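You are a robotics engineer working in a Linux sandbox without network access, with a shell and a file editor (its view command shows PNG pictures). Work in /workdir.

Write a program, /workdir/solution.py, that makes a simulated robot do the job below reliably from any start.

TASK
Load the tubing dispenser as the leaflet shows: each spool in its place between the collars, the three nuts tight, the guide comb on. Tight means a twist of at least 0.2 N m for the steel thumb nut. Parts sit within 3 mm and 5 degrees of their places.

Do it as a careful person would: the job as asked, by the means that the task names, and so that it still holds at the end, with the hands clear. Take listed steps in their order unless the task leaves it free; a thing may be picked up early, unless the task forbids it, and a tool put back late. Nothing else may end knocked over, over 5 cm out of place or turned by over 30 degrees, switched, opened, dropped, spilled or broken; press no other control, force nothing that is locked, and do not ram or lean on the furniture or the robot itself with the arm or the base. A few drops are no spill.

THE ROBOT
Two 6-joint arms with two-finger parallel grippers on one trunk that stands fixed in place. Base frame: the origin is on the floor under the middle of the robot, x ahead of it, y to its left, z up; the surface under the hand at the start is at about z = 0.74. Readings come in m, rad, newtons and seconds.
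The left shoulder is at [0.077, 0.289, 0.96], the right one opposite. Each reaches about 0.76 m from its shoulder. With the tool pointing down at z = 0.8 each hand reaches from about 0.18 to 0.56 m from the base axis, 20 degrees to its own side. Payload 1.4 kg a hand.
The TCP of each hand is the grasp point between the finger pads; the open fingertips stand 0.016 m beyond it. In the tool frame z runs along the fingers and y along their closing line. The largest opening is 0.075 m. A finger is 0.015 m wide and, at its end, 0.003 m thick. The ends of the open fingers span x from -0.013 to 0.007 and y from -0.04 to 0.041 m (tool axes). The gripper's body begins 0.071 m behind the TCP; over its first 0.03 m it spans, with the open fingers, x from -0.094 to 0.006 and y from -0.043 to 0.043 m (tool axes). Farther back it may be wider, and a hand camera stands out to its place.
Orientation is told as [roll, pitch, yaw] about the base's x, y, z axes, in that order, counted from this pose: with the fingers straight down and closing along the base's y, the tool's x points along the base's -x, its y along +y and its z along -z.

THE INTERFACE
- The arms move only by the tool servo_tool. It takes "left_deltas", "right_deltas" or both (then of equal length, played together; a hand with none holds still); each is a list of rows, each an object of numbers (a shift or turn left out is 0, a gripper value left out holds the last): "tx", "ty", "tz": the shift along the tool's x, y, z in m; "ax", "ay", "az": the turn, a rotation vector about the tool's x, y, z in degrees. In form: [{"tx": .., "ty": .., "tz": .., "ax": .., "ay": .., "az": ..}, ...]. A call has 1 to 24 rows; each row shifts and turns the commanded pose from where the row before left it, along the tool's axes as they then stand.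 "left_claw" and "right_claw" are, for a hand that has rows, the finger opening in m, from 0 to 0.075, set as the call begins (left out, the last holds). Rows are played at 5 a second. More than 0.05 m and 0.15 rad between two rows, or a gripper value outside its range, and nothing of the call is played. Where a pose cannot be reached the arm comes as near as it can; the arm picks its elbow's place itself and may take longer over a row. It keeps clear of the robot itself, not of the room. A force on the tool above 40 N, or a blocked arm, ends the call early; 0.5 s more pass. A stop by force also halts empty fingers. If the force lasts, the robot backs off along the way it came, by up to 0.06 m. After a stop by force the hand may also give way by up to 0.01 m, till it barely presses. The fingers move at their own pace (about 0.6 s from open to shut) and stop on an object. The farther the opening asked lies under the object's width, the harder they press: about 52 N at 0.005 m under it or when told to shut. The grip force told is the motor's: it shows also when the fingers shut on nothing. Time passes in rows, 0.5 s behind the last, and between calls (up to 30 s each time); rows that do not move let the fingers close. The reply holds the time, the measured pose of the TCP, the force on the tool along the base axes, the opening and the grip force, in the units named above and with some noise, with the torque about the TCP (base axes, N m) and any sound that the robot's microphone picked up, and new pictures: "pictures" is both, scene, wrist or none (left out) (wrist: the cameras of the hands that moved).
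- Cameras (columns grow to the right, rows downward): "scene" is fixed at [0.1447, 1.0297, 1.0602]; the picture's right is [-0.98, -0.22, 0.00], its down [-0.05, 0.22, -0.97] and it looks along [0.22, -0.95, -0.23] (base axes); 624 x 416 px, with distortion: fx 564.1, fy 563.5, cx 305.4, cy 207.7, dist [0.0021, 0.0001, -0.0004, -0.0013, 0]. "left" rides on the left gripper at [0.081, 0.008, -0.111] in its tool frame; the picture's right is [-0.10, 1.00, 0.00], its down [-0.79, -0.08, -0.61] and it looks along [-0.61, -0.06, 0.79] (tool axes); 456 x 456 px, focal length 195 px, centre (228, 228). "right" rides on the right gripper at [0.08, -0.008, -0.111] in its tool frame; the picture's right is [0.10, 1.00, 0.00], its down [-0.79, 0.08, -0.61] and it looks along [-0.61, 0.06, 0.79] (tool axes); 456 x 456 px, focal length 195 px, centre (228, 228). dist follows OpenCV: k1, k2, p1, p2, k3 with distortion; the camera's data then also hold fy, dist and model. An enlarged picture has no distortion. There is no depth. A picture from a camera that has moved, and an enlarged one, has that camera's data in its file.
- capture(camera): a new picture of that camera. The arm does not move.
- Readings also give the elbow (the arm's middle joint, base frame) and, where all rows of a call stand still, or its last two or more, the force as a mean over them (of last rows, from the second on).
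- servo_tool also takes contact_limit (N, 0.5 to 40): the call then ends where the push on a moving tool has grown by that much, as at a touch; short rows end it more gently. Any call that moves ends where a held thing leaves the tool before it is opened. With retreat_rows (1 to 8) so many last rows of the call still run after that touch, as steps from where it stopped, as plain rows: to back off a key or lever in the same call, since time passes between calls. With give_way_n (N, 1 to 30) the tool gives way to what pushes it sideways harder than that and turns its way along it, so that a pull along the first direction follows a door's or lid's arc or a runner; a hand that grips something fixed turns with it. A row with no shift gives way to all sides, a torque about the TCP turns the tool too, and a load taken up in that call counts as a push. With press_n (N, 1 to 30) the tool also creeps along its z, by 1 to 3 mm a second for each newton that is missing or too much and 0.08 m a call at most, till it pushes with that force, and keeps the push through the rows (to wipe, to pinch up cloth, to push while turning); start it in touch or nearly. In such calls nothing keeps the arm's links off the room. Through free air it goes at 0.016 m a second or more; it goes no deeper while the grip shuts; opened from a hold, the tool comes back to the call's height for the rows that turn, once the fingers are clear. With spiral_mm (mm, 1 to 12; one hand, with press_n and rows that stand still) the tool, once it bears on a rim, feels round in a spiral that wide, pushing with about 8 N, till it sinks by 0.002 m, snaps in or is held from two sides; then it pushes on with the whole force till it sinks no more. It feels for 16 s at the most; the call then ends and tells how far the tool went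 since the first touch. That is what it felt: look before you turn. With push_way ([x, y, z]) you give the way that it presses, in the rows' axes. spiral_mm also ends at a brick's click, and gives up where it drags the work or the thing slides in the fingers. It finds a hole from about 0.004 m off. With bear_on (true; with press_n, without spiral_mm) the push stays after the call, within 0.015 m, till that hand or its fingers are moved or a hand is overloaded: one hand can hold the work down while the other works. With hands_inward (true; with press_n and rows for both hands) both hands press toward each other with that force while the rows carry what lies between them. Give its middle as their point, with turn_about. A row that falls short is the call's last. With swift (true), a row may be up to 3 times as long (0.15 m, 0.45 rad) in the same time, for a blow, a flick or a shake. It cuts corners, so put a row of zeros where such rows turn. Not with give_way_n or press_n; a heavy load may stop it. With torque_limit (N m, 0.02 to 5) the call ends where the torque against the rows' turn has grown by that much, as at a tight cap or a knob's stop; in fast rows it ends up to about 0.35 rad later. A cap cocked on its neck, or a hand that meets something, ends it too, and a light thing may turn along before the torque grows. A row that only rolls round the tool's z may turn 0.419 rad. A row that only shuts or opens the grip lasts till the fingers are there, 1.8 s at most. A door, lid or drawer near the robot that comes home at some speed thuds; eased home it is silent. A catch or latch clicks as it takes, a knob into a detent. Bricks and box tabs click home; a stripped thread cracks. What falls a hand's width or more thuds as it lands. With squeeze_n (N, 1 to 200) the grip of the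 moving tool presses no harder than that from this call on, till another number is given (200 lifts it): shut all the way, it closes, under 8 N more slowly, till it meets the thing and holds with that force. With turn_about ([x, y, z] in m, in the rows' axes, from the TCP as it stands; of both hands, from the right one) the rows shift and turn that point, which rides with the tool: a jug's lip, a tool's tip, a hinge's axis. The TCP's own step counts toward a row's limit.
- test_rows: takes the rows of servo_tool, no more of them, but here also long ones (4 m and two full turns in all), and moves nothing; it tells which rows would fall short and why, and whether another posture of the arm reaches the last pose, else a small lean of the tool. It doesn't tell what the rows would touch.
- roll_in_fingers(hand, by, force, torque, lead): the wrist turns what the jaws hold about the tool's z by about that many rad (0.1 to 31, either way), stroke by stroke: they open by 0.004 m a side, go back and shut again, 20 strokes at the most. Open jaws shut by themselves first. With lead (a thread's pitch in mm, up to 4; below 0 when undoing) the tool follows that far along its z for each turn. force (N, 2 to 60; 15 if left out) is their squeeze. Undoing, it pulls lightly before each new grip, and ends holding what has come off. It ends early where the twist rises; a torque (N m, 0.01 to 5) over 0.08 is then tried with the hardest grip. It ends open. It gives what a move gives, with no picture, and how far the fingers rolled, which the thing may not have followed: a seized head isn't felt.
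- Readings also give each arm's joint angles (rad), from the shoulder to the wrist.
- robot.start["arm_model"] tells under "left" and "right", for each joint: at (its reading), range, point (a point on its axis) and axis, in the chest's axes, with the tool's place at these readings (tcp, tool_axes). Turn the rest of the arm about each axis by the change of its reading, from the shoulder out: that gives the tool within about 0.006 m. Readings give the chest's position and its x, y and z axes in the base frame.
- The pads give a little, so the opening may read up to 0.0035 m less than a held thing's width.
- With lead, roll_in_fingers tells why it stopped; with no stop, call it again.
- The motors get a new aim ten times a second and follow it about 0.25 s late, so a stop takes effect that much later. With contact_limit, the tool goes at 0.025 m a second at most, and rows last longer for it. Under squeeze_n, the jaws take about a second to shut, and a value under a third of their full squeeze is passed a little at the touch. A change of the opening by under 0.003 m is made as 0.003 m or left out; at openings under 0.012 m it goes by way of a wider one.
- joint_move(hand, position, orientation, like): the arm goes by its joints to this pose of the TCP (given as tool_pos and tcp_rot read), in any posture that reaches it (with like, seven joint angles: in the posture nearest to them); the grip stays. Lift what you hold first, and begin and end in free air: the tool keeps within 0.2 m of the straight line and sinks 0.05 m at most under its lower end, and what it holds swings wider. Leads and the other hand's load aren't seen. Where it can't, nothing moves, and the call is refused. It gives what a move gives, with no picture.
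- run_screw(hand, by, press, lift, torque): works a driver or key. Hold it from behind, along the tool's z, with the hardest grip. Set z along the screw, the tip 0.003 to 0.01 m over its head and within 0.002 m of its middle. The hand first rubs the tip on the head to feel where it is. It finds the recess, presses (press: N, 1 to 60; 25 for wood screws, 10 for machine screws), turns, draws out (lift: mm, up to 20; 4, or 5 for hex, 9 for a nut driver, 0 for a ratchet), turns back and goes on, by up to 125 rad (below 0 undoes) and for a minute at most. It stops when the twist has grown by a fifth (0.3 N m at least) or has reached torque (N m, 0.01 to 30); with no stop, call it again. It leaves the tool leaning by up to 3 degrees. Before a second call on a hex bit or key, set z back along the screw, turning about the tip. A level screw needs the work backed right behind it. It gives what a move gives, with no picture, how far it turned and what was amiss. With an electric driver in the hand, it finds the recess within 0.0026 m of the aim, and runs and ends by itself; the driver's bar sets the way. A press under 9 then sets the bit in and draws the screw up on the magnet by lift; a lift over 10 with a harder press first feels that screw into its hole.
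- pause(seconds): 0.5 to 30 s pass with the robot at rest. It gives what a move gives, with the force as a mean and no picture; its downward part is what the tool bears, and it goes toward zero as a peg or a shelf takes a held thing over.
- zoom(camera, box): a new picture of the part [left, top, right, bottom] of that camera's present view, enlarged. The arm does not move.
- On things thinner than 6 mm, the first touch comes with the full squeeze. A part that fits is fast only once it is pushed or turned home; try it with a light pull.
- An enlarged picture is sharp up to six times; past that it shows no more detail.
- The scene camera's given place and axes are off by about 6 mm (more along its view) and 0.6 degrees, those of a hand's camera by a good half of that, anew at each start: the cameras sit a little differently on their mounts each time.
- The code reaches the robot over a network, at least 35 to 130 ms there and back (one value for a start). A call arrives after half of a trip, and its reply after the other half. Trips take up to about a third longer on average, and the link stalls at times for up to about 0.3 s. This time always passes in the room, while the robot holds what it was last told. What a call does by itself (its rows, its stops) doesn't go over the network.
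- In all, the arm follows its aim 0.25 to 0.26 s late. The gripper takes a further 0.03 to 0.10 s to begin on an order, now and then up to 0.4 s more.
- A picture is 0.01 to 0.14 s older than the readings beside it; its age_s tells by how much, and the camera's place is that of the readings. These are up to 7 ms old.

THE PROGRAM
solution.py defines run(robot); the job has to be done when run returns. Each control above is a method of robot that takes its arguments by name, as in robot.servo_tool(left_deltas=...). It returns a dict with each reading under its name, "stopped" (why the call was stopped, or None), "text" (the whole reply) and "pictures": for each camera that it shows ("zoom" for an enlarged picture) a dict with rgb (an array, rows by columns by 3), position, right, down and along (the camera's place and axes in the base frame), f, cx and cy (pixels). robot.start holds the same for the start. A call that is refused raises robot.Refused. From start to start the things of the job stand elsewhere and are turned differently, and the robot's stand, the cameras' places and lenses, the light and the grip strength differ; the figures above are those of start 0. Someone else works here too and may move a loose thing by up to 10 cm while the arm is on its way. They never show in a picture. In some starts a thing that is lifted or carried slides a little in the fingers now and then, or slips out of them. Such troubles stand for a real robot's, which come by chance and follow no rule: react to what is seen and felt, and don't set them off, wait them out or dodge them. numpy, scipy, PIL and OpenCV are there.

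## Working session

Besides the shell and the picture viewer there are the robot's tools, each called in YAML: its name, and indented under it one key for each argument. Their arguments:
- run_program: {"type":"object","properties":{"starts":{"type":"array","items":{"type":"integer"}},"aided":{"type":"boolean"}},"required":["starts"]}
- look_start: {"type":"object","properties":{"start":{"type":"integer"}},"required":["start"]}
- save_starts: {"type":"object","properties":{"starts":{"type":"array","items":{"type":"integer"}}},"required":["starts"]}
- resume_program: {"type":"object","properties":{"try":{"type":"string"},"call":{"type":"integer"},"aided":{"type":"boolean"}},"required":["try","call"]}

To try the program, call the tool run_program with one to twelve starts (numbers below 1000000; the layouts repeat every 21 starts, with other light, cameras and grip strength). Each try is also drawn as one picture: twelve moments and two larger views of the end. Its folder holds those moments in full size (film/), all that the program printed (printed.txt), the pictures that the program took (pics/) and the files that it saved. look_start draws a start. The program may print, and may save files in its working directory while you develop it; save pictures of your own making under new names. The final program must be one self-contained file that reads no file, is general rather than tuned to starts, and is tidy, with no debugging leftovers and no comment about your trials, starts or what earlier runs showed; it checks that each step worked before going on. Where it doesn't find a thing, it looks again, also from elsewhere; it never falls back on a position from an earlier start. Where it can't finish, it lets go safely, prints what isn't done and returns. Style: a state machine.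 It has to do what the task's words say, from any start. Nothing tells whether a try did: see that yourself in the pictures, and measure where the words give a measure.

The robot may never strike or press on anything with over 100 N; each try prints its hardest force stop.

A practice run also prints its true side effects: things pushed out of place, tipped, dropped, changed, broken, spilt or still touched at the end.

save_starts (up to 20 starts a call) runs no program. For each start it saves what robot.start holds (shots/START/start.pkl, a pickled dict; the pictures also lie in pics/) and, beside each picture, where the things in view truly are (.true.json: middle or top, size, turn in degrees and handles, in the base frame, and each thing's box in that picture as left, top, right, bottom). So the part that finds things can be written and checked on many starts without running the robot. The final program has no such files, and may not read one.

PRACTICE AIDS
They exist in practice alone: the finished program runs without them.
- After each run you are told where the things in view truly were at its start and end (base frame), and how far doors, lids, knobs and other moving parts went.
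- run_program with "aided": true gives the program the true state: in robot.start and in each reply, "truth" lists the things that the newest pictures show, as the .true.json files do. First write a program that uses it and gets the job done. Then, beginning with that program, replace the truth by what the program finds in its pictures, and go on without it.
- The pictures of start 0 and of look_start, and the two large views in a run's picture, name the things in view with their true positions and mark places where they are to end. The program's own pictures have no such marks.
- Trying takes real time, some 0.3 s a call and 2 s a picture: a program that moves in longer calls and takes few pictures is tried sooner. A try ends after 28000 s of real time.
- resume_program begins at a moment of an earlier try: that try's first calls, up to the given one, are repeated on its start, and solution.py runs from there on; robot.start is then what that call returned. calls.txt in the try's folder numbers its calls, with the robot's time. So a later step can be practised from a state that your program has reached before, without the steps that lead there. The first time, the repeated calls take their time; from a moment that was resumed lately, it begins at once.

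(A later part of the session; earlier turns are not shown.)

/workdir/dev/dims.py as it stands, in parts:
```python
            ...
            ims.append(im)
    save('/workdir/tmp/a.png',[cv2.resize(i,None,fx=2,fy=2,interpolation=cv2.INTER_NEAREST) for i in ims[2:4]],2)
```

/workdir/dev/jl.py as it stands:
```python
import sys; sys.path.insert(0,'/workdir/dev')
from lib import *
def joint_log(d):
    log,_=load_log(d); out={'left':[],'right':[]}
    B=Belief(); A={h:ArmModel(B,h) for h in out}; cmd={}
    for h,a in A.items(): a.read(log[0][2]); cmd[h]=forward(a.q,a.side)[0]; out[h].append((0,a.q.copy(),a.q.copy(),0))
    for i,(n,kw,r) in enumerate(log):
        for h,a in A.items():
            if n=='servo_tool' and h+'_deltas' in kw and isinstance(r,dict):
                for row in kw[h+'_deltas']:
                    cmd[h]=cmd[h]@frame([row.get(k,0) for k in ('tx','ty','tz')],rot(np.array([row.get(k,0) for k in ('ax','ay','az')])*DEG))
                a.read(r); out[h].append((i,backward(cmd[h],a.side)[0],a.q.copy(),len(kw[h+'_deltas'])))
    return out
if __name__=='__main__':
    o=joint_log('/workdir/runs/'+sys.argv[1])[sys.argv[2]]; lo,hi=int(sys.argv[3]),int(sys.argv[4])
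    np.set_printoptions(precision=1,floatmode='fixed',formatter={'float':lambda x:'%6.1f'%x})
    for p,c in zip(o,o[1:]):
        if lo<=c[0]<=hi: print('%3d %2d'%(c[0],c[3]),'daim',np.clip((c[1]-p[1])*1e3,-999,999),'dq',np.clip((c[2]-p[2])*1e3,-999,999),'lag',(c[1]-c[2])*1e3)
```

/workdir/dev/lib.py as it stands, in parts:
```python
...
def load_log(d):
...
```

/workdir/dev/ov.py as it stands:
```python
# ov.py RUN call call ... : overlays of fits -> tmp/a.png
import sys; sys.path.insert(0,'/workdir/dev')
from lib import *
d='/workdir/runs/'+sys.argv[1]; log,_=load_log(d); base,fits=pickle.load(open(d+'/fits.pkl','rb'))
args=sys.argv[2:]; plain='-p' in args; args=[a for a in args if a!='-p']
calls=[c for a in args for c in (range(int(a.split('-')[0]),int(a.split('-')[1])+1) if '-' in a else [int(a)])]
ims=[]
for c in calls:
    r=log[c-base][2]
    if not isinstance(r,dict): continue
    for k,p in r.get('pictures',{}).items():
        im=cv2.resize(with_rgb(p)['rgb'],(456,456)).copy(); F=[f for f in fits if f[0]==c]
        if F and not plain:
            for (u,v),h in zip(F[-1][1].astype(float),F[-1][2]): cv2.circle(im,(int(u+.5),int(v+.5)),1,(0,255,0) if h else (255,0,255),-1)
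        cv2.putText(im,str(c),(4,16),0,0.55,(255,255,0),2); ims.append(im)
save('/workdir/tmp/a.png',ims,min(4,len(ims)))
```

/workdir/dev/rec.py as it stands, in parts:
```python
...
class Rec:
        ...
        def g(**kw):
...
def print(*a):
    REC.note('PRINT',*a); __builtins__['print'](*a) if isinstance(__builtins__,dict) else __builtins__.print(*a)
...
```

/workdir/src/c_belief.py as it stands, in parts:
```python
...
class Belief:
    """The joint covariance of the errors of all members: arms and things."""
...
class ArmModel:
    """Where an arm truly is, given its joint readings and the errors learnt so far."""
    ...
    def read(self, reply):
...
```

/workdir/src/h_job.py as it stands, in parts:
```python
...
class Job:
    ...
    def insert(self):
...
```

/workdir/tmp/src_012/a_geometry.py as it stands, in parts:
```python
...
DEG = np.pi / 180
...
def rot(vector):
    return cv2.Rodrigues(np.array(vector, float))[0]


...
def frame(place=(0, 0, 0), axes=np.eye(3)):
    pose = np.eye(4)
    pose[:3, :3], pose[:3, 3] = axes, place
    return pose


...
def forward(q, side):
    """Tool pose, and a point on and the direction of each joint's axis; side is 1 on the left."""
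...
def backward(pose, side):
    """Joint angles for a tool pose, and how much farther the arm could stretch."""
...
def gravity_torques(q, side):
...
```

```bash
cd /workdir; sed -n '/== choose 0/,$p' runs/018_start13/notes.txt | grep -v "== \(choose\|carry\|insert\|release\|check\)" | grep -v "fit .* 0\.[789].*| $" | cut -c1-130
```

```text
[17] == pick 0 brass collar left tilt 30 merit 0.94 
[23]    land [ 2.2 -2.6] high -1.97
[25]    land [-3.7  4. ] high 5.48
[27]    land [-0.9  2.1] high 3.04
[29]    land [-0.1 -1.5] high 0.73
[36]    land [ 2.6 -1.2] high -2.81
[38]    land [1.  0.3] high -2.77
[39]    sunk -10.54 [ 0.9 -0.2] [0.1, -0.3, 0.5]
[40]    low 49.33 48.81 [0.3, -0.5, 0.5]
[43] == pick 1 brass collar right tilt 45 merit 0.92 
[49]    fit brass collar 0.80/135 | nut 0.34/7
[50]    land [ 3.1 -1.3] high -0.91
[52]    land [-0.1  3. ] high -0.48
[54]    land [ 0.1 -0.1] high -1.23
[61]    land [1.  0.4] high -0.57
[62]    sunk -7.11 [ 0. -1.] [-0.5, 0.0, 1.0]
[63]    low 29.60 30.28 [-0.4, 0.0, 1.5]
[66] == pick 2 brass collar right tilt 30 merit 0.95 
[72]    land [0.6 0.4] high -0.46
[79]    land [2.  0.4] high -0.22
[81]    land [-1.3  0.3] high -0.33
[82]    sunk -10.58 [-0.4  0.3] [-0.3, -0.7, 0.2]
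[83]    low 49.33 49.44 [0.1, -0.4, 0.8]
[86] == pick 3 spool left tilt 25 merit 1.02 
[90]    fit spool 0.86/293 | spool 0.29/130
[92]    fit spool 0.88/294 | spool 0.02/39
[93]    land [ 0.6 -0.8] high -0.40
[100]    land [ 1.1 -0.1] high -0.92
[101]    sunk -10.23 [0.7 0. ] [0.7, -0.2, 0.4]
[102]    low 38.86 38.89 [3.5, -0.6, 0.2]
[105] == pick 4 spool left tilt 25 merit 1.02 
[108]    fit spool 0.83/293 | base 0.34/67
[111]    land [-0.1  0.5] high 1.37
[118]    land [0.1 0.4] high -0.97
[119]    sunk -9.76 [0.4 0.4] [0.1, 0.2, 1.6]
[120]    low 38.86 39.42 [0.3, -0.1, 0.7]
[123] == pick 5 spool left tilt 40 merit 0.99 
[129]    land [ 0.1 -0.8] high -0.74
[136]    land [ 0.6 -0.7] high 0.89
[137]    sunk -10.52 [-0.6 -0.6] [0.1, -0.4, 0.4]
[138]    low 19.43 19.94 [1.1, 1.0, 1.5]
[141]    fit spool 0.94/271 | nut 0.00/1
[141] == pick 6 spacer left tilt 35 merit 1.10 
[147]    land [ 0.9 -0.1] high 1.20
[154]    land [-0.5 -1.3] high -0.68
[156]    land [0.5 0.8] high -1.39
[157]    sunk -8.89 [0.5 0.4] [0.7, -0.6, 1.3]
[158]    low 0.00 0.58 [0.7, -0.7, 0.2]
[161] == pick 7 spacer right tilt 35 merit 1.11 
[168]    land [0.2 0.7] high -0.24
[175]    land [-0.1  0.2] high 0.48
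[176]    sunk -9.24 [ 0. -0.] [0.0, -0.4, 0.6]
[177]    low 0.00 1.64 [-0.5, 0.3, 0.8]
[180] == pick 8 spacer right tilt 30 merit 1.15 
[183]    fit spacer 0.81/140 | nut 0.33/3
[186]    land [0.1 0.4] high -0.18
[191]    fit base 0.69/449 | 
[193]    land [ 0.2 -0.4] high -0.29
[194]    sunk -11.14 [0.1 0.1] [0.6, 0.1, 0.4]
[195]    low 0.00 0.93 [1.2, -0.7, 1.5]
[198] == pick 9 spool left tilt 25 merit 1.18 
[205]    land [-0.1  1.1] high 1.32
[212]    land [1.8 1.2] high -0.68
[214]    land [-0.4 -1.2] high -0.01
[215]    sunk -12.80 [-0.1 -0.5] [-0.3, 0.7, 0.8]
[216]    low 0.00 -0.62 [-0.3, 0.7, 0.1]
[219] == pick 10 spool left tilt 25 merit 1.18 
[225]    land [0.2 0.1] high 0.19
[232]    land [1.5 0.2] high -1.81
[234]    land [-0.6 -1.4] high -0.93
[236]    land [-1.   1.9] high 2.67
[238]    land [-0.4 -1. ] high 0.59
[239]    sunk -10.69 [-0.2 -1.1] [1.1, -0.1, 0.3]
[240]    low 0.00 2.09 [0.5, 0.5, 0.8]
[243] == pick 11 spool left tilt 30 merit 1.14 
[246]    fit spool 0.75/295 | base 0.18/44
[249]    land [0.6 0.6] high -0.34
[254]    fit  | 
[254] PRINT Step 12: the base is not where it was.
[254] == recover 11
[257] == search 11
[259]    fit brass collar 0.00/0 | white 0.00/5
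[261]    fit brass collar 0.00/0 | 
[263]    fit brass collar 0.00/0 | 
[266]    fit  | spool 0.40/113
[268]    fit brass collar 0.00/0 | 
[270]    fit  | white 0.41/58
[272]    fit  | 
[275]    fit brass collar 0.00/0 | 
[277]    fit brass collar 0.00/0 | 
[279]    fit  | 
[281]    fit  | 
[284]    fit  | spool 0.41/198 spool 0.42/62
[286]    fit brass collar 0.00/0 | 
[288]    fit  | 
[290]    fit  | 
[292]    fit brass collar 0.00/0 | spool 0.25/4
[294]    fit brass collar 0.00/0 | 
[296]    fit brass collar 0.00/0 | 
[298]    fit brass collar 0.00/0 | 
[298] PRINT Step 12: the base is not to be found.
[298] == recover 11
[300] == search 11
[302]    fit brass collar 0.00/0 | 
[304]    fit  | 
[306]    fit  | 
[308]    fit  | spool 0.37/104
[310]    fit brass collar 0.00/0 | 
[312]    fit  | 
[314]    fit  | 
[317]    fit brass collar 0.00/0 | 
[319]    fit brass collar 0.00/0 | 
[321]    fit  | 
[323]    fit  | 
[326]    fit  | spool 0.40/54
[328]    fit brass collar 0.00/0 | spool 0.41/145
[330]    fit  | 
[332]    fit  | 
[334]    fit brass collar 0.00/0 | spool 0.40/5
[336]    fit brass collar 0.00/0 | 
[338]    fit brass collar 0.00/0 | 
[340]    fit brass collar 0.00/0 | 
[340] PRINT Step 12: the base is not to be found.
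[340] == recover 11
[342] == search 11
[344]    fit brass collar 0.00/0 | 
[346]    fit  | 
[348]    fit  | 
[350]    fit  | 
[352]    fit brass collar 0.00/0 | 
[354]    fit  | 
[356]    fit  | 
[359]    fit brass collar 0.00/0 | 
[361]    fit brass collar 0.00/0 | 
[363]    fit  | 
[365]    fit  | 
[368]    fit  | spool 0.42/209 spool 0.31/45
[370]    fit brass collar 0.00/0 | 
[372]    fit  | 
[374]    fit  | 
[376]    fit brass collar 0.00/0 | spool 0.00/5
[378]    fit brass collar 0.00/0 | 
[380]    fit brass collar 0.00/0 | 
[382]    fit brass collar 0.00/0 | 
[382] PRINT Step 12: the base is not to be found.
[382] == recover 11
[384] == search 11
[386]    fit brass collar 0.00/0 | 
[388]    fit  | 
[390]    fit  | 
[392]    fit  | spool 0.41/97
[394]    fit brass collar 0.00/0 | 
[396]    fit  | 
[398]    fit  | 
[401]    fit brass collar 0.00/0 | 
[403]    fit brass collar 0.00/0 | 
[405]    fit  | 
[407]    fit  | 
[410]    fit  | spool 0.41/196 spool 0.36/58
[412]    fit brass collar 0.00/0 | spool 0.39/77
[414]    fit  | 
[416]    fit  | 
[418]    fit brass collar 0.00/0 | 
[420]    fit brass collar 0.00/0 | 
[422]    fit brass collar 0.00/0 | 
[424]    fit brass collar 0.00/0 | 
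[424] PRINT Step 12: the base is not to be found.
[424] == recover 11
[426] == search 11
[428]    fit brass collar 0.00/0 | 
[430]    fit  | 
[432]    fit  | 
[434]    fit  | spool 0.42/110
[436]    fit brass collar 0.00/0 | 
[438]    fit  | 
[440]    fit  | 
[443]    fit brass collar 0.00/0 | 
[445]    fit brass collar 0.00/0 | spool 0.31/255
[447]    fit  | spool 0.26/255
[449]    fit  | spool 0.36/255
[452]    fit  | spool 0.37/48
[454]    fit brass collar 0.00/0 | 
[456]    fit  | 
[458]    fit  | 
[460]    fit brass collar 0.00/0 | spool 0.21/3 spool 0.33/255
[462]    fit brass collar 0.00/0 | spool 0.37/255
[464]    fit brass collar 0.00/0 | spool 0.21/255
[466]    fit brass collar 0.00/0 | spool 0.24/255
[466] PRINT Step 12: the base is not to be found.
[466] == recover 11
[468] == search 11
[470]    fit brass collar 0.00/0 | spool 0.23/255
[472]    fit  | spool 0.19/255
[474]    fit  | spool 0.19/255
[476]    fit  | 
[478]    fit brass collar 0.00/0 | 
[480]    fit  | 
[482]    fit  | 
[485]    fit brass collar 0.00/0 | spool 0.18/255
[487]    fit brass collar 0.00/0 | spool 0.22/255
[489]    fit  | spool 0.23/255
[491]    fit  | spool 0.19/255
[494]    fit  | spool 0.35/65
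[496]    fit brass collar 0.00/0 | 
[498]    fit  | 
[500]    fit  | 
[502]    fit brass collar 0.00/0 | spool 0.17/255
[504]    fit brass collar 0.00/0 | space 0.37/60 spool 0.23/255
[506]    fit brass collar 0.00/0 | spool 0.26/255
[508]    fit brass collar 0.00/0 | spool 0.29/255
[508] PRINT Step 12: the base is not to be found.
[508] == recover 11
[510] == search 11
[512]    fit brass collar 0.00/0 | spool 0.26/255
[514]    fit  | spool 0.23/255
[516]    fit  | spool 0.22/255
[518]    fit  | 
[520]    fit brass collar 0.00/0 | 
[522]    fit  | 
[524]    fit  | 
[527]    fit brass collar 0.00/0 | spool 0.19/255
[529]    fit brass collar 0.00/0 | spool 0.26/255
[531]    fit  | spool 0.29/255
[533]    fit  | spool 0.23/255
[536]    fit  | spool 0.40/65
[538]    fit brass collar 0.00/0 | spool 0.20/79
[540]    fit  | 
[542]    fit  | 
[544]    fit brass collar 0.00/0 | spool 0.00/6 spool 0.19/255
[546]    fit brass collar 0.00/0 | space 0.37/59 spool 0.24/255
[548]    fit brass collar 0.00/0 | spool 0.26/255
[550]    fit brass collar 0.00/0 | spool 0.29/255
[550] PRINT Step 12: the base is not to be found.
[550] == recover 11
[552] == search 11
[554]    fit brass collar 0.00/0 | spool 0.28/255
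[556]    fit  | spool 0.25/255
[558]    fit  | spool 0.19/255
[560]    fit  | 
[562]    fit brass collar 0.00/0 | 
[564]    fit  | 
[566]    fit  | 
[569]    fit brass collar 0.00/0 | spool 0.16/255
[571]    fit brass collar 0.00/0 | spool 0.21/255
[573]    fit  | spool 0.27/255
[575]    fit  | spool 0.22/255
[578]    fit  | spool 0.33/42
[580]    fit brass collar 0.00/0 | spool 0.25/51
[582]    fit  | 
[584]    fit  | 
[586]    fit brass collar 0.00/0 | spool 0.18/255
[588]    fit brass collar 0.00/0 | space 0.39/59 spool 0.26/255
[590]    fit brass collar 0.00/0 | spool 0.22/255
[592]    fit brass collar 0.00/0 | spool 0.31/252
[592] PRINT Step 12: the base is not to be found.
```

```bash
cd /workdir; python3 dev/jl.py 018_start13 left 17 40; cat > tmp/lag.py <<'E'
import sys; sys.path.insert(0,'/workdir/dev')
from jl import *
def data(d,upto=10**9):
    log,_=load_log(d); out={'left':[],'right':[]}; B=Belief(); A={h:ArmModel(B,h) for h in out}; cmd={}
    for h,a in A.items(): a.read(log[0][2]); cmd[h]=forward(a.q,a.side)[0]
    for i,(n,kw,r) in enumerate(log[:upto]):
        if n=='joint_move': break
        for h,a in A.items():
            if n=='servo_tool' and h+'_deltas' in kw and isinstance(r,dict):
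                aims=[backward(cmd[h],a.side)[0]]
                for row in kw[h+'_deltas']:
                    cmd[h]=cmd[h]@frame([row.get(k,0) for k in ('tx','ty','tz')],rot(np.array([row.get(k,0) for k in ('ax','ay','az')])*DEG)); aims.append(backward(cmd[h],a.side)[0])
                q0=a.q.copy(); a.read(r); d_=np.diff(aims,axis=0); tr=np.zeros(6)
                for s in d_: tr=np.where(s*tr<0,0,tr)+s
                out[h].append((i,aims[-1]-a.q,tr,a.q-q0,gravity_torques(a.q,a.side),a.q.copy(),len(d_),a.opening))
    return out
if __name__=='__main__':
  for run in sys.argv[1:]:
    D=data('/workdir/runs/'+run)
    for h in D:
        print(run,h)
        for j in range(6):
            R=[r for r in D[h] if abs(r[2][j])>0.012 and r[3][j]*r[2][j]>0 and abs(r[3][j])>0.008 and r[6]<24]
            y=np.array([r[1][j] for r in R])*1e3; s=np.sign([r[2][j] for r in R]); g=np.array([r[4][j] for r in R])
            A0=np.stack([0*s+1,s],1); A1=np.stack([0*s+1,s,g,s*np.abs(g)],1)
            c0=np.linalg.lstsq(A0,y,rcond=None)[0]; c1=np.linalg.lstsq(A1,y,rcond=None)[0]
            print('  j',j,len(R),c0.round(1),'res %.1f'%np.std(A0@c0-y),'|',c1.round(1),'res %.1f'%np.std(A1@c1-y),'g %.1f..%.1f'%(g.min(),g.max()))
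E
python3 tmp/lag.py 018_start13
```

```text
 18  1 daim [   0.0    0.0    0.0    0.0    0.0    0.0] dq [  -3.0   -2.2    2.7    4.8   -0.5    0.1] lag [  -0.4  -14.9    8.2    6.8    5.3   -3.8]
 19 21 daim [ 999.0  819.3 -440.0 -752.8  -24.4   30.2] dq [ 999.0  790.5 -418.5 -741.8  -24.1   35.0] lag [   4.6   13.8  -13.3   -4.2    5.0   -8.6]
 21  3 daim [ -16.3   25.5   -5.0  -18.3   14.1    0.2] dq [  -7.9   17.4   -3.8  -23.5   10.3   -3.1] lag [  -3.8   21.9  -14.5    1.0    8.8   -5.3]
 23  4 daim [  -1.5   28.4   34.3  -32.0    0.6   17.9] dq [   0.0   30.2   22.5  -30.7    4.0    7.0] lag [  -5.4   20.1   -2.6   -0.3    5.4    5.6]
 24  4 daim [   0.2  -47.3  -51.2   54.1  -12.5  -15.5] dq [  -2.2   -7.4  -33.6   37.6   -4.9   -5.0] lag [  -3.0  -19.8  -20.2   16.1   -2.2   -5.0]
 25  3 daim [  10.7   57.2    2.1  -44.1   10.6   14.7] dq [   5.5   14.8   -7.4  -22.3    0.8    5.0] lag [   2.2   22.6  -10.7   -5.7    7.6    4.7]
 26  3 daim [   4.0  -71.9   51.3   33.2    0.3  -14.7] dq [   3.2  -31.2   38.6   14.7    0.3   -5.1] lag [   3.0  -18.1    2.0   12.9    7.6   -4.9]
 27  3 daim [  -9.8   60.3  -20.3  -46.9    0.9   15.1] dq [  -3.7   23.6  -13.3  -30.6    1.9    3.0] lag [  -3.1   18.6   -5.0   -3.4    6.6    7.2]
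 28  3 daim [  -4.2  -65.7   28.2   42.3    0.0  -15.8] dq [  -3.8  -31.6   28.5   21.3    1.6   -4.9] lag [  -3.6  -15.5   -5.2   17.6    4.9   -3.7]
 29  3 daim [   0.0   60.3  -17.4  -47.3  -10.1   15.1] dq [  -1.1   29.1  -16.1  -22.8   -3.7    1.9] lag [  -2.5   15.7   -6.5   -6.9   -1.5    9.5]
 30  1 daim [   0.0    0.0    0.0    0.0    0.0    0.0] dq [  -0.1    3.1   -2.7    0.9    0.1    1.0] lag [  -2.4   12.6   -3.8   -7.8   -1.6    8.5]
 31  5 daim [   0.0  -84.3  -34.0  100.5    0.0    0.0] dq [   0.0  -48.3  -18.8   78.3   -0.0   -1.0] lag [  -2.5  -23.4  -19.0   14.4   -1.6    9.4]
 33 21 daim [-584.6 -470.3  367.0  147.5   24.5   10.0] dq [-583.1 -504.4  337.4  178.6   21.0   14.0] lag [  -3.9   10.7   10.6  -16.7    1.9    5.5]
 36  5 daim [  10.4   24.1   83.1 -109.6  -13.9  -18.4] dq [   3.7   23.6   85.6 -109.8   -6.9   -6.0] lag [   2.8   11.2    8.1  -16.5   -5.1   -6.9]
 37  4 daim [   3.5  -42.7  -63.0   68.1    0.0   14.8] dq [   3.1  -12.0  -39.2   43.4   -0.1    4.0] lag [   3.2  -19.6  -15.7    8.2   -5.0    3.9]
 38  4 daim [  -0.0   47.7   53.5  -68.0   -0.0  -13.7] dq [   0.8   15.4   35.3  -47.4   -0.3   -6.9] lag [   2.3   12.7    2.5  -12.4   -4.7   -2.9]
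 39  4 daim [  -0.0   16.0   26.7  -42.7   -0.0   -0.0] dq [  -0.4   16.8   23.3  -39.2    4.1   -2.0] lag [   2.7   11.9    5.9  -15.9   -8.9   -0.9]
 40  7 daim [ -11.7   86.3  108.3 -197.5    1.8   15.4] dq [  -5.8   85.9  105.8 -197.6   -1.7    3.9] lag [  -3.2   12.2    8.5  -15.8   -5.4   10.6]
018_start13 left
  j 0 24 [0.1 4.6] res 1.3 | [0.1 4.6 0.  0. ] res 1.3 g 0.0..0.0
  j 1 74 [-1.2 16.2] res 4.0 | [-5.2  5.5  0.4  1.1] res 3.3 g 5.7..12.8
  j 2 81 [-3.3 10. ] res 5.1 | [ 1.7 12.9 -1.  -0.6] res 5.1 g 3.5..5.6
  j 3 87 [-3.3 11.1] res 5.1 | [-5.6 12.1  4.  -1.7] res 5.0 g 0.1..0.8
  j 4 8 [1.1 6. ] res 2.1 | [ -0.7   2.7 135.2 278.5] res 1.8 g -0.0..0.0
  j 5 13 [0.6 6.1] res 2.4 | [ 0.6  6.1 -0.  -0. ] res 2.4 g -0.0..0.0
018_start13 right
  j 0 17 [0.1 3.4] res 1.7 | [0.1 3.4 0.  0. ] res 1.7 g 0.0..0.0
  j 1 43 [-2.  15.1] res 3.9 | [-1.3  5.9 -0.2  1.2] res 2.7 g 4.0..11.3
  j 2 42 [-0.4  9.3] res 4.1 | [ 4.8  4.8 -1.1  0.9] res 3.9 g 2.1..5.7
  j 3 47 [-3.9 10.7] res 5.0 | [-0.2 10.5 -4.5  0.1] res 4.9 g 0.3..1.1
  j 4 8 [1.6 6.8] res 1.9 | [   2.8    8.9 -100.  -142.6] res 1.4 g -0.0..0.0
  j 5 9 [1.3 2.8] res 2.1 | [ 1.3  2.8 -0.  -0. ] res 2.1 g -0.0..0.0
```

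```bash
cd /workdir; cat > tmp/lag2.py <<'E'
import sys; sys.path.insert(0,'/workdir/tmp')
from lag import *
import matplotlib; matplotlib.use('Agg'); import matplotlib.pyplot as plt
D=data('/workdir/runs/018_start13'); fig,ax=plt.subplots(6,4,figsize=(18,13))
for k,h in enumerate(D):
    for j in (1,2,3):
        R=[r for r in D[h] if abs(r[2][j])>0.012 and r[3][j]*r[2][j]>0 and abs(r[3][j])>0.008 and r[6]<24]
        y=np.array([r[1][j] for r in R])*1e3; s=np.sign([r[2][j] for r in R]); Q=np.array([r[5] for r in R])
        for c,x in enumerate((Q[:,1],Q[:,2],Q[:,1]+Q[:,2]+Q[:,3],np.array([r[0] for r in R]))):
            ax[3*k+j-1,c].scatter(x,y,c=s,cmap='coolwarm',s=12); ax[3*k+j-1,c].set_title('%s j%d vs %s'%(h,j,('q1','q2','pitch','call')[c]),fontsize=8)
plt.tight_layout(); plt.savefig('/workdir/tmp/a.png',dpi=80)
E
python3 tmp/lag2.py
```

```text
Traceback (most recent call last):
  File "/workdir/tmp/lag2.py", line 3, in <module>
    import matplotlib; matplotlib.use('Agg'); import matplotlib.pyplot as plt
    ^^^^^^^^^^^^^^^^^
ModuleNotFoundError: No module named 'matplotlib'
```

```bash
cd /workdir; cat > tmp/lag2.py <<'E'
import sys; sys.path.insert(0,'/workdir/tmp')
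from lag import *
D=data('/workdir/runs/018_start13')
for h in D:
    R=[r for r in D[h] if all(abs(r[2][j])>0.012 and r[3][j]*r[2][j]>0 and abs(r[3][j])>0.008 for j in (1,2,3)) and r[6]<24]
    Y=np.array([r[1][1:4] for r in R])*1e3; S=np.sign([r[2][1:4] for r in R]); Q=np.array([r[5] for r in R]); G=np.array([r[4] for r in R])
    Y=Y-S*np.stack([5.7+1.15*G[:,1],10+0*G[:,1],11+0*G[:,1]],1)
    print(h,len(R),Y.mean(0),Y.std(0)); print(np.corrcoef(Y.T))
    for r,y,s,q in list(zip(R,Y,S,Q))[:34]: print('  %3d %2d'%(r[0],r[6]),s.astype(int),y.round(0),q[1:4].round(2),'%.2f'%q[1:4].sum(),'%.0f'%(r[7]*1e3))
E
python3 tmp/lag2.py
```

```text
left 61 [-2.23 -3.   -3.67] [3.05 4.69 4.83]
[[ 1.   -0.56  0.15]
 [-0.56  1.   -0.41]
 [ 0.15 -0.41  1.  ]]
    1  9 [-1  1 -1] [-7.  5. -1.] [0.1  1.71 1.13] 2.94 75
   10 10 [ 1 -1  1] [-5.  2. -4.] [0.27 1.51 1.16] 2.94 75
   12  4 [ 1 -1 -1] [-5.  4. -2.] [0.44 1.34 1.06] 2.84 75
   16  7 [-1  1  1] [-4.  1.  1.] [0.18 1.64 1.23] 3.05 75
   19 21 [ 1 -1 -1] [-5. -3.  7.] [0.96 1.23 0.49] 2.68 46
   23  4 [ 1  1 -1] [  1. -13.  11.] [1.01 1.24 0.44] 2.70 46
   26  3 [-1  1  1] [ 1. -8.  2.] [0.99 1.24 0.47] 2.70 46
   27  3 [ 1 -1 -1] [-1.  5.  8.] [1.01 1.23 0.44] 2.68 46
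   28  3 [-1  1  1] [  4. -15.   7.] [0.98 1.26 0.46] 2.70 46
   29  3 [ 1 -1 -1] [-4.  3.  4.] [1.01 1.24 0.44] 2.69 46
   31  5 [-1 -1  1] [-4. -9.  3.] [0.96 1.22 0.52] 2.70 25
   36  5 [ 1  1 -1] [-5. -2. -5.] [0.48 1.64 0.59] 2.71 25
   37  4 [-1 -1  1] [-4. -6. -3.] [0.47 1.6  0.63] 2.70 25
   38  4 [ 1  1 -1] [-3. -8. -1.] [0.49 1.64 0.58] 2.71 25
   39  4 [ 1  1 -1] [-4. -4. -5.] [0.5  1.66 0.54] 2.71 25
   40  7 [ 1  1 -1] [-4. -2. -5.] [0.59 1.77 0.35] 2.70 25
   42  7 [-1 -1  1] [-2. -4. -2.] [0.45 1.56 0.7 ] 2.70 46
   44 10 [-1  1  1] [-2. -6. -4.] [0.17 1.64 1.24] 3.05 46
   89  8 [ 1  1 -1] [-8.  5. -6.] [0.55 1.84 0.4 ] 2.79 74
   91  5 [ 1  1 -1] [-5.  3. -8.] [0.61 1.89 0.29] 2.79 74
   93  4 [ 1  1 -1] [ -7.   4. -10.] [0.65 1.9  0.25] 2.79 74
   95  5 [-1 -1  1] [-5. -0. -3.] [0.58 1.87 0.33] 2.78 54
  100  6 [ 1  1 -1] [ -9.   3. -11.] [0.56 1.48 0.75] 2.79 54
  101  5 [ 1  1 -1] [-7.  2. -9.] [0.57 1.52 0.7 ] 2.79 54
  102  7 [ 1  1 -1] [-3. -5. -2.] [0.64 1.63 0.51] 2.78 54
  104  7 [-1 -1  1] [ 3. -7. -2.] [0.52 1.41 0.85] 2.78 74
  107 12 [-1  1 -1] [ 4. -3. -1.] [0.2  2.35 0.23] 2.78 74
  109  5 [ 1  1 -1] [-3. -4. -3.] [0.31 2.38 0.09] 2.79 74
  113  5 [-1 -1  1] [-6. -4.  1.] [0.26 2.36 0.16] 2.78 54
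  115 14 [ 1 -1  1] [ -2. -12.  -1.] [0.67 1.17 0.95] 2.79 54
  120  7 [ 1  1 -1] [-3. -3. -5.] [0.75 1.42 0.61] 2.78 54
  122  7 [-1 -1  1] [-3.  3. -7.] [0.68 1.15 0.95] 2.78 74
  131  5 [-1 -1  1] [-4. -6.  2.] [0.71 1.77 0.04] 2.52 55
  136  5 [ 1  1 -1] [-1. -7. -8.] [0.64 1.44 0.44] 2.52 55
right 36 [-2.71 -0.66 -3.21] [2.82 4.35 4.83]
[[ 1.   -0.45  0.04]
 [-0.45  1.   -0.63]
 [ 0.04 -0.63  1.  ]]
    2  6 [ 1  1 -1] [-5.  1. -3.] [0.27 1.51 1.17] 2.95 75
    4  5 [ 1 -1 -1] [-5.  4.  5.] [0.34 1.46 0.89] 2.70 75
    8  7 [-1  1  1] [-4.  3. -5.] [0.12 1.69 1.11] 2.92 75
   46 10 [ 1  1 -1] [-6.  4. -5.] [ 0.16  2.84 -0.68] 2.32 46
   51  4 [-1 -1  1] [-1.  4. -4.] [ 0.22  2.84 -0.76] 2.29 46
   52  4 [ 1  1 -1] [  2.  -1. -11.] [ 0.31  2.85 -0.85] 2.31 46
   53  4 [-1 -1  1] [ 4.  4. -9.] [ 0.22  2.84 -0.76] 2.30 46
   54  4 [ 1  1 -1] [-3. -2. -2.] [ 0.31  2.85 -0.86] 2.30 46
   56  5 [-1 -1  1] [ -3.   3. -14.] [ 0.11  2.84 -0.63] 2.31 23
   58 16 [ 1 -1  1] [-8.  1. -5.] [0.59 1.46 0.25] 2.30 23
   61  5 [ 1  1 -1] [-5. -3. -2.] [0.62 1.53 0.16] 2.31 23
   62  5 [ 1  1 -1] [-2.  5. -7.] [0.64 1.55 0.11] 2.30 23
   63  9 [ 1  1 -1] [-3. -9.  9.] [ 0.78  1.65 -0.13] 2.30 23
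   65  8 [-1 -1  1] [-3. -3. -0.] [0.59 1.47 0.24] 2.30 46
   74  5 [-1 -1  1] [-4.  2. -9.] [ 0.22  2.46 -0.12] 2.57 23
   76 12 [ 1 -1  1] [  1. -13.   3.] [0.59 1.32 0.65] 2.57 23
   79  6 [ 1  1 -1] [-0. -8. -3.] [0.61 1.41 0.55] 2.58 23
   82  5 [ 1  1 -1] [ -7.   5. -15.] [0.64 1.42 0.52] 2.58 23
   83  7 [ 1  1 -1] [-3. -1. -7.] [0.71 1.54 0.33] 2.57 23
   85  7 [-1 -1  1] [ 1. -2. -4.] [0.6  1.31 0.66] 2.58 46
   87 13 [-1  1  1] [-3. -3.  2.] [0.11 1.7  1.1 ] 2.91 46
  164  9 [ 1  1 -1] [-2. -1. -3.] [ 0.28  2.42 -0.22] 2.47 46
  166  4 [ 1  1 -1] [-3. -2.  1.] [ 0.34  2.43 -0.3 ] 2.47 46
  170  5 [-1 -1  1] [-7.  5. -5.] [ 0.28  2.41 -0.22] 2.47 25
  172 16 [ 1 -1  1] [-2. -1. -1.] [0.74 1.11 0.62] 2.46 25
  176  5 [ 1  1 -1] [-2. -1. -5.] [0.76 1.25 0.46] 2.47 25
  177  7 [ 1  1 -1] [ 1. -9.  3.] [0.82 1.37 0.28] 2.46 25
  179  7 [-1 -1  1] [-5. -4.  3.] [0.74 1.13 0.6 ] 2.47 48
  184  4 [ 1  1 -1] [-1.  0. -6.] [ 0.42  2.23 -0.1 ] 2.56 48
  188  5 [-1 -1  1] [-4.  1. -3.] [ 0.38  2.22 -0.03] 2.56 25
  190 12 [ 1 -1  1] [ 1. -3. -4.] [0.58 1.34 0.64] 2.56 25
  193  6 [ 1  1 -1] [-2. -3. -0.] [0.6  1.44 0.52] 2.56 25
  194  5 [ 1  1 -1] [-3. -3. -1.] [0.61 1.47 0.47] 2.56 25
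  195  7 [ 1  1 -1] [ 0. -4. -0.] [0.69 1.58 0.29] 2.55 25
```

```bash
cd /workdir; cat > tmp/lag3.py <<'E'
import sys; sys.path.insert(0,'/workdir/tmp')
from lag import *
DD=[data('/workdir/runs/'+r) for r in ('018_start13','014_start13','012_start13','010_start0','010_start8','009_start16','010_start19','010_start4')]
def ev(g0,g1,gh,grav):
    E=[]
    for D in DD:
      for h,side in (('left',1),('right',-1)):
        off=np.array([0,-2,-2,-3.5,1,1])*1e-3; hw=np.array([4,5.7 if grav else 15.5,10,11,6.5,5])*1e-3
        for r in D[h]:
            if r[6]>=24: continue
            far=(np.abs(r[2])>0.012)&(r[3]*r[2]>0)&(np.abs(r[3])>0.008); s=np.sign(r[2])
            if not far.any(): continue
            e=np.clip((r[1]-off-s*(hw+np.array([0,1.15e-3*grav,0,0,0,0])*np.abs(r[4])))*far,-.02,.02)
            pose,pts,ax=forward(r[5],side); c=np.cross(ax,pose[:3,3]-pts).T@e
            if far[1:4].all() and np.abs(r[3]).max()<0.25: E.append(c)
            off+=e*(g0+g1*min(1,np.linalg.norm(r[3])/0.6)); hw+=gh*e*s
    E=np.array(E)*1e3; hh=np.hypot(E[:,0],E[:,1]); return len(E),np.sqrt((hh**2).mean()).round(2),np.percentile(hh,90).round(2),E[:,2].std().round(2)
for a in [(0,0,0,0),(0,0,0,1),(.15,0,.15,0),(.15,0,.1,1),(.15,.2,.05,1),(.3,0,.05,1),(.3,.3,.05,1),(.3,.5,.05,1),(.5,.2,.05,1),(.5,.4,.05,1),(.3,.3,.15,1)]: print(a,ev(*a))
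E
python3 tmp/lag3.py
```

```text
(0, 0, 0, 0) (109, np.float64(1.48), np.float64(2.07), np.float64(2.06))
(0, 0, 0, 1) (109, np.float64(1.37), np.float64(2.22), np.float64(1.75))
(0.15, 0, 0.15, 0) (109, np.float64(1.38), np.float64(2.24), np.float64(2.16))
(0.15, 0, 0.1, 1) (109, np.float64(1.27), np.float64(1.94), np.float64(1.74))
(0.15, 0.2, 0.05, 1) (109, np.float64(1.32), np.float64(2.14), np.float64(1.72))
(0.3, 0, 0.05, 1) (109, np.float64(1.29), np.float64(2.09), np.float64(1.75))
(0.3, 0.3, 0.05, 1) (109, np.float64(1.39), np.float64(2.09), np.float64(1.86))
(0.3, 0.5, 0.05, 1) (109, np.float64(1.49), np.float64(2.52), np.float64(1.97))
(0.5, 0.2, 0.05, 1) (109, np.float64(1.46), np.float64(2.24), np.float64(2.01))
(0.5, 0.4, 0.05, 1) (109, np.float64(1.56), np.float64(2.58), np.float64(2.1))
(0.3, 0.3, 0.15, 1) (109, np.float64(1.46), np.float64(2.47), np.float64(2.01))
```

```bash
cd /workdir; python3 dev/ov.py 018_start13 246 254 259 436 438 440 443 445 447 449 462 470 >/dev/null; python3 - <<'E'
import sys; sys.path.insert(0,'/workdir/dev')
from lib import *
log,_=load_log('/workdir/runs/018_start13'); last=None
for i,(n,kw,r) in enumerate(log):
    if i>250 and isinstance(r,dict) and 'left_opening' in r:
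        o=round(r['left_opening']*1e3)
        if o!=last: print(i,o,r['left_grip_force']); last=o
E
```

```text
251 55 42.3
276 54 41.2
591 53 28.3
```

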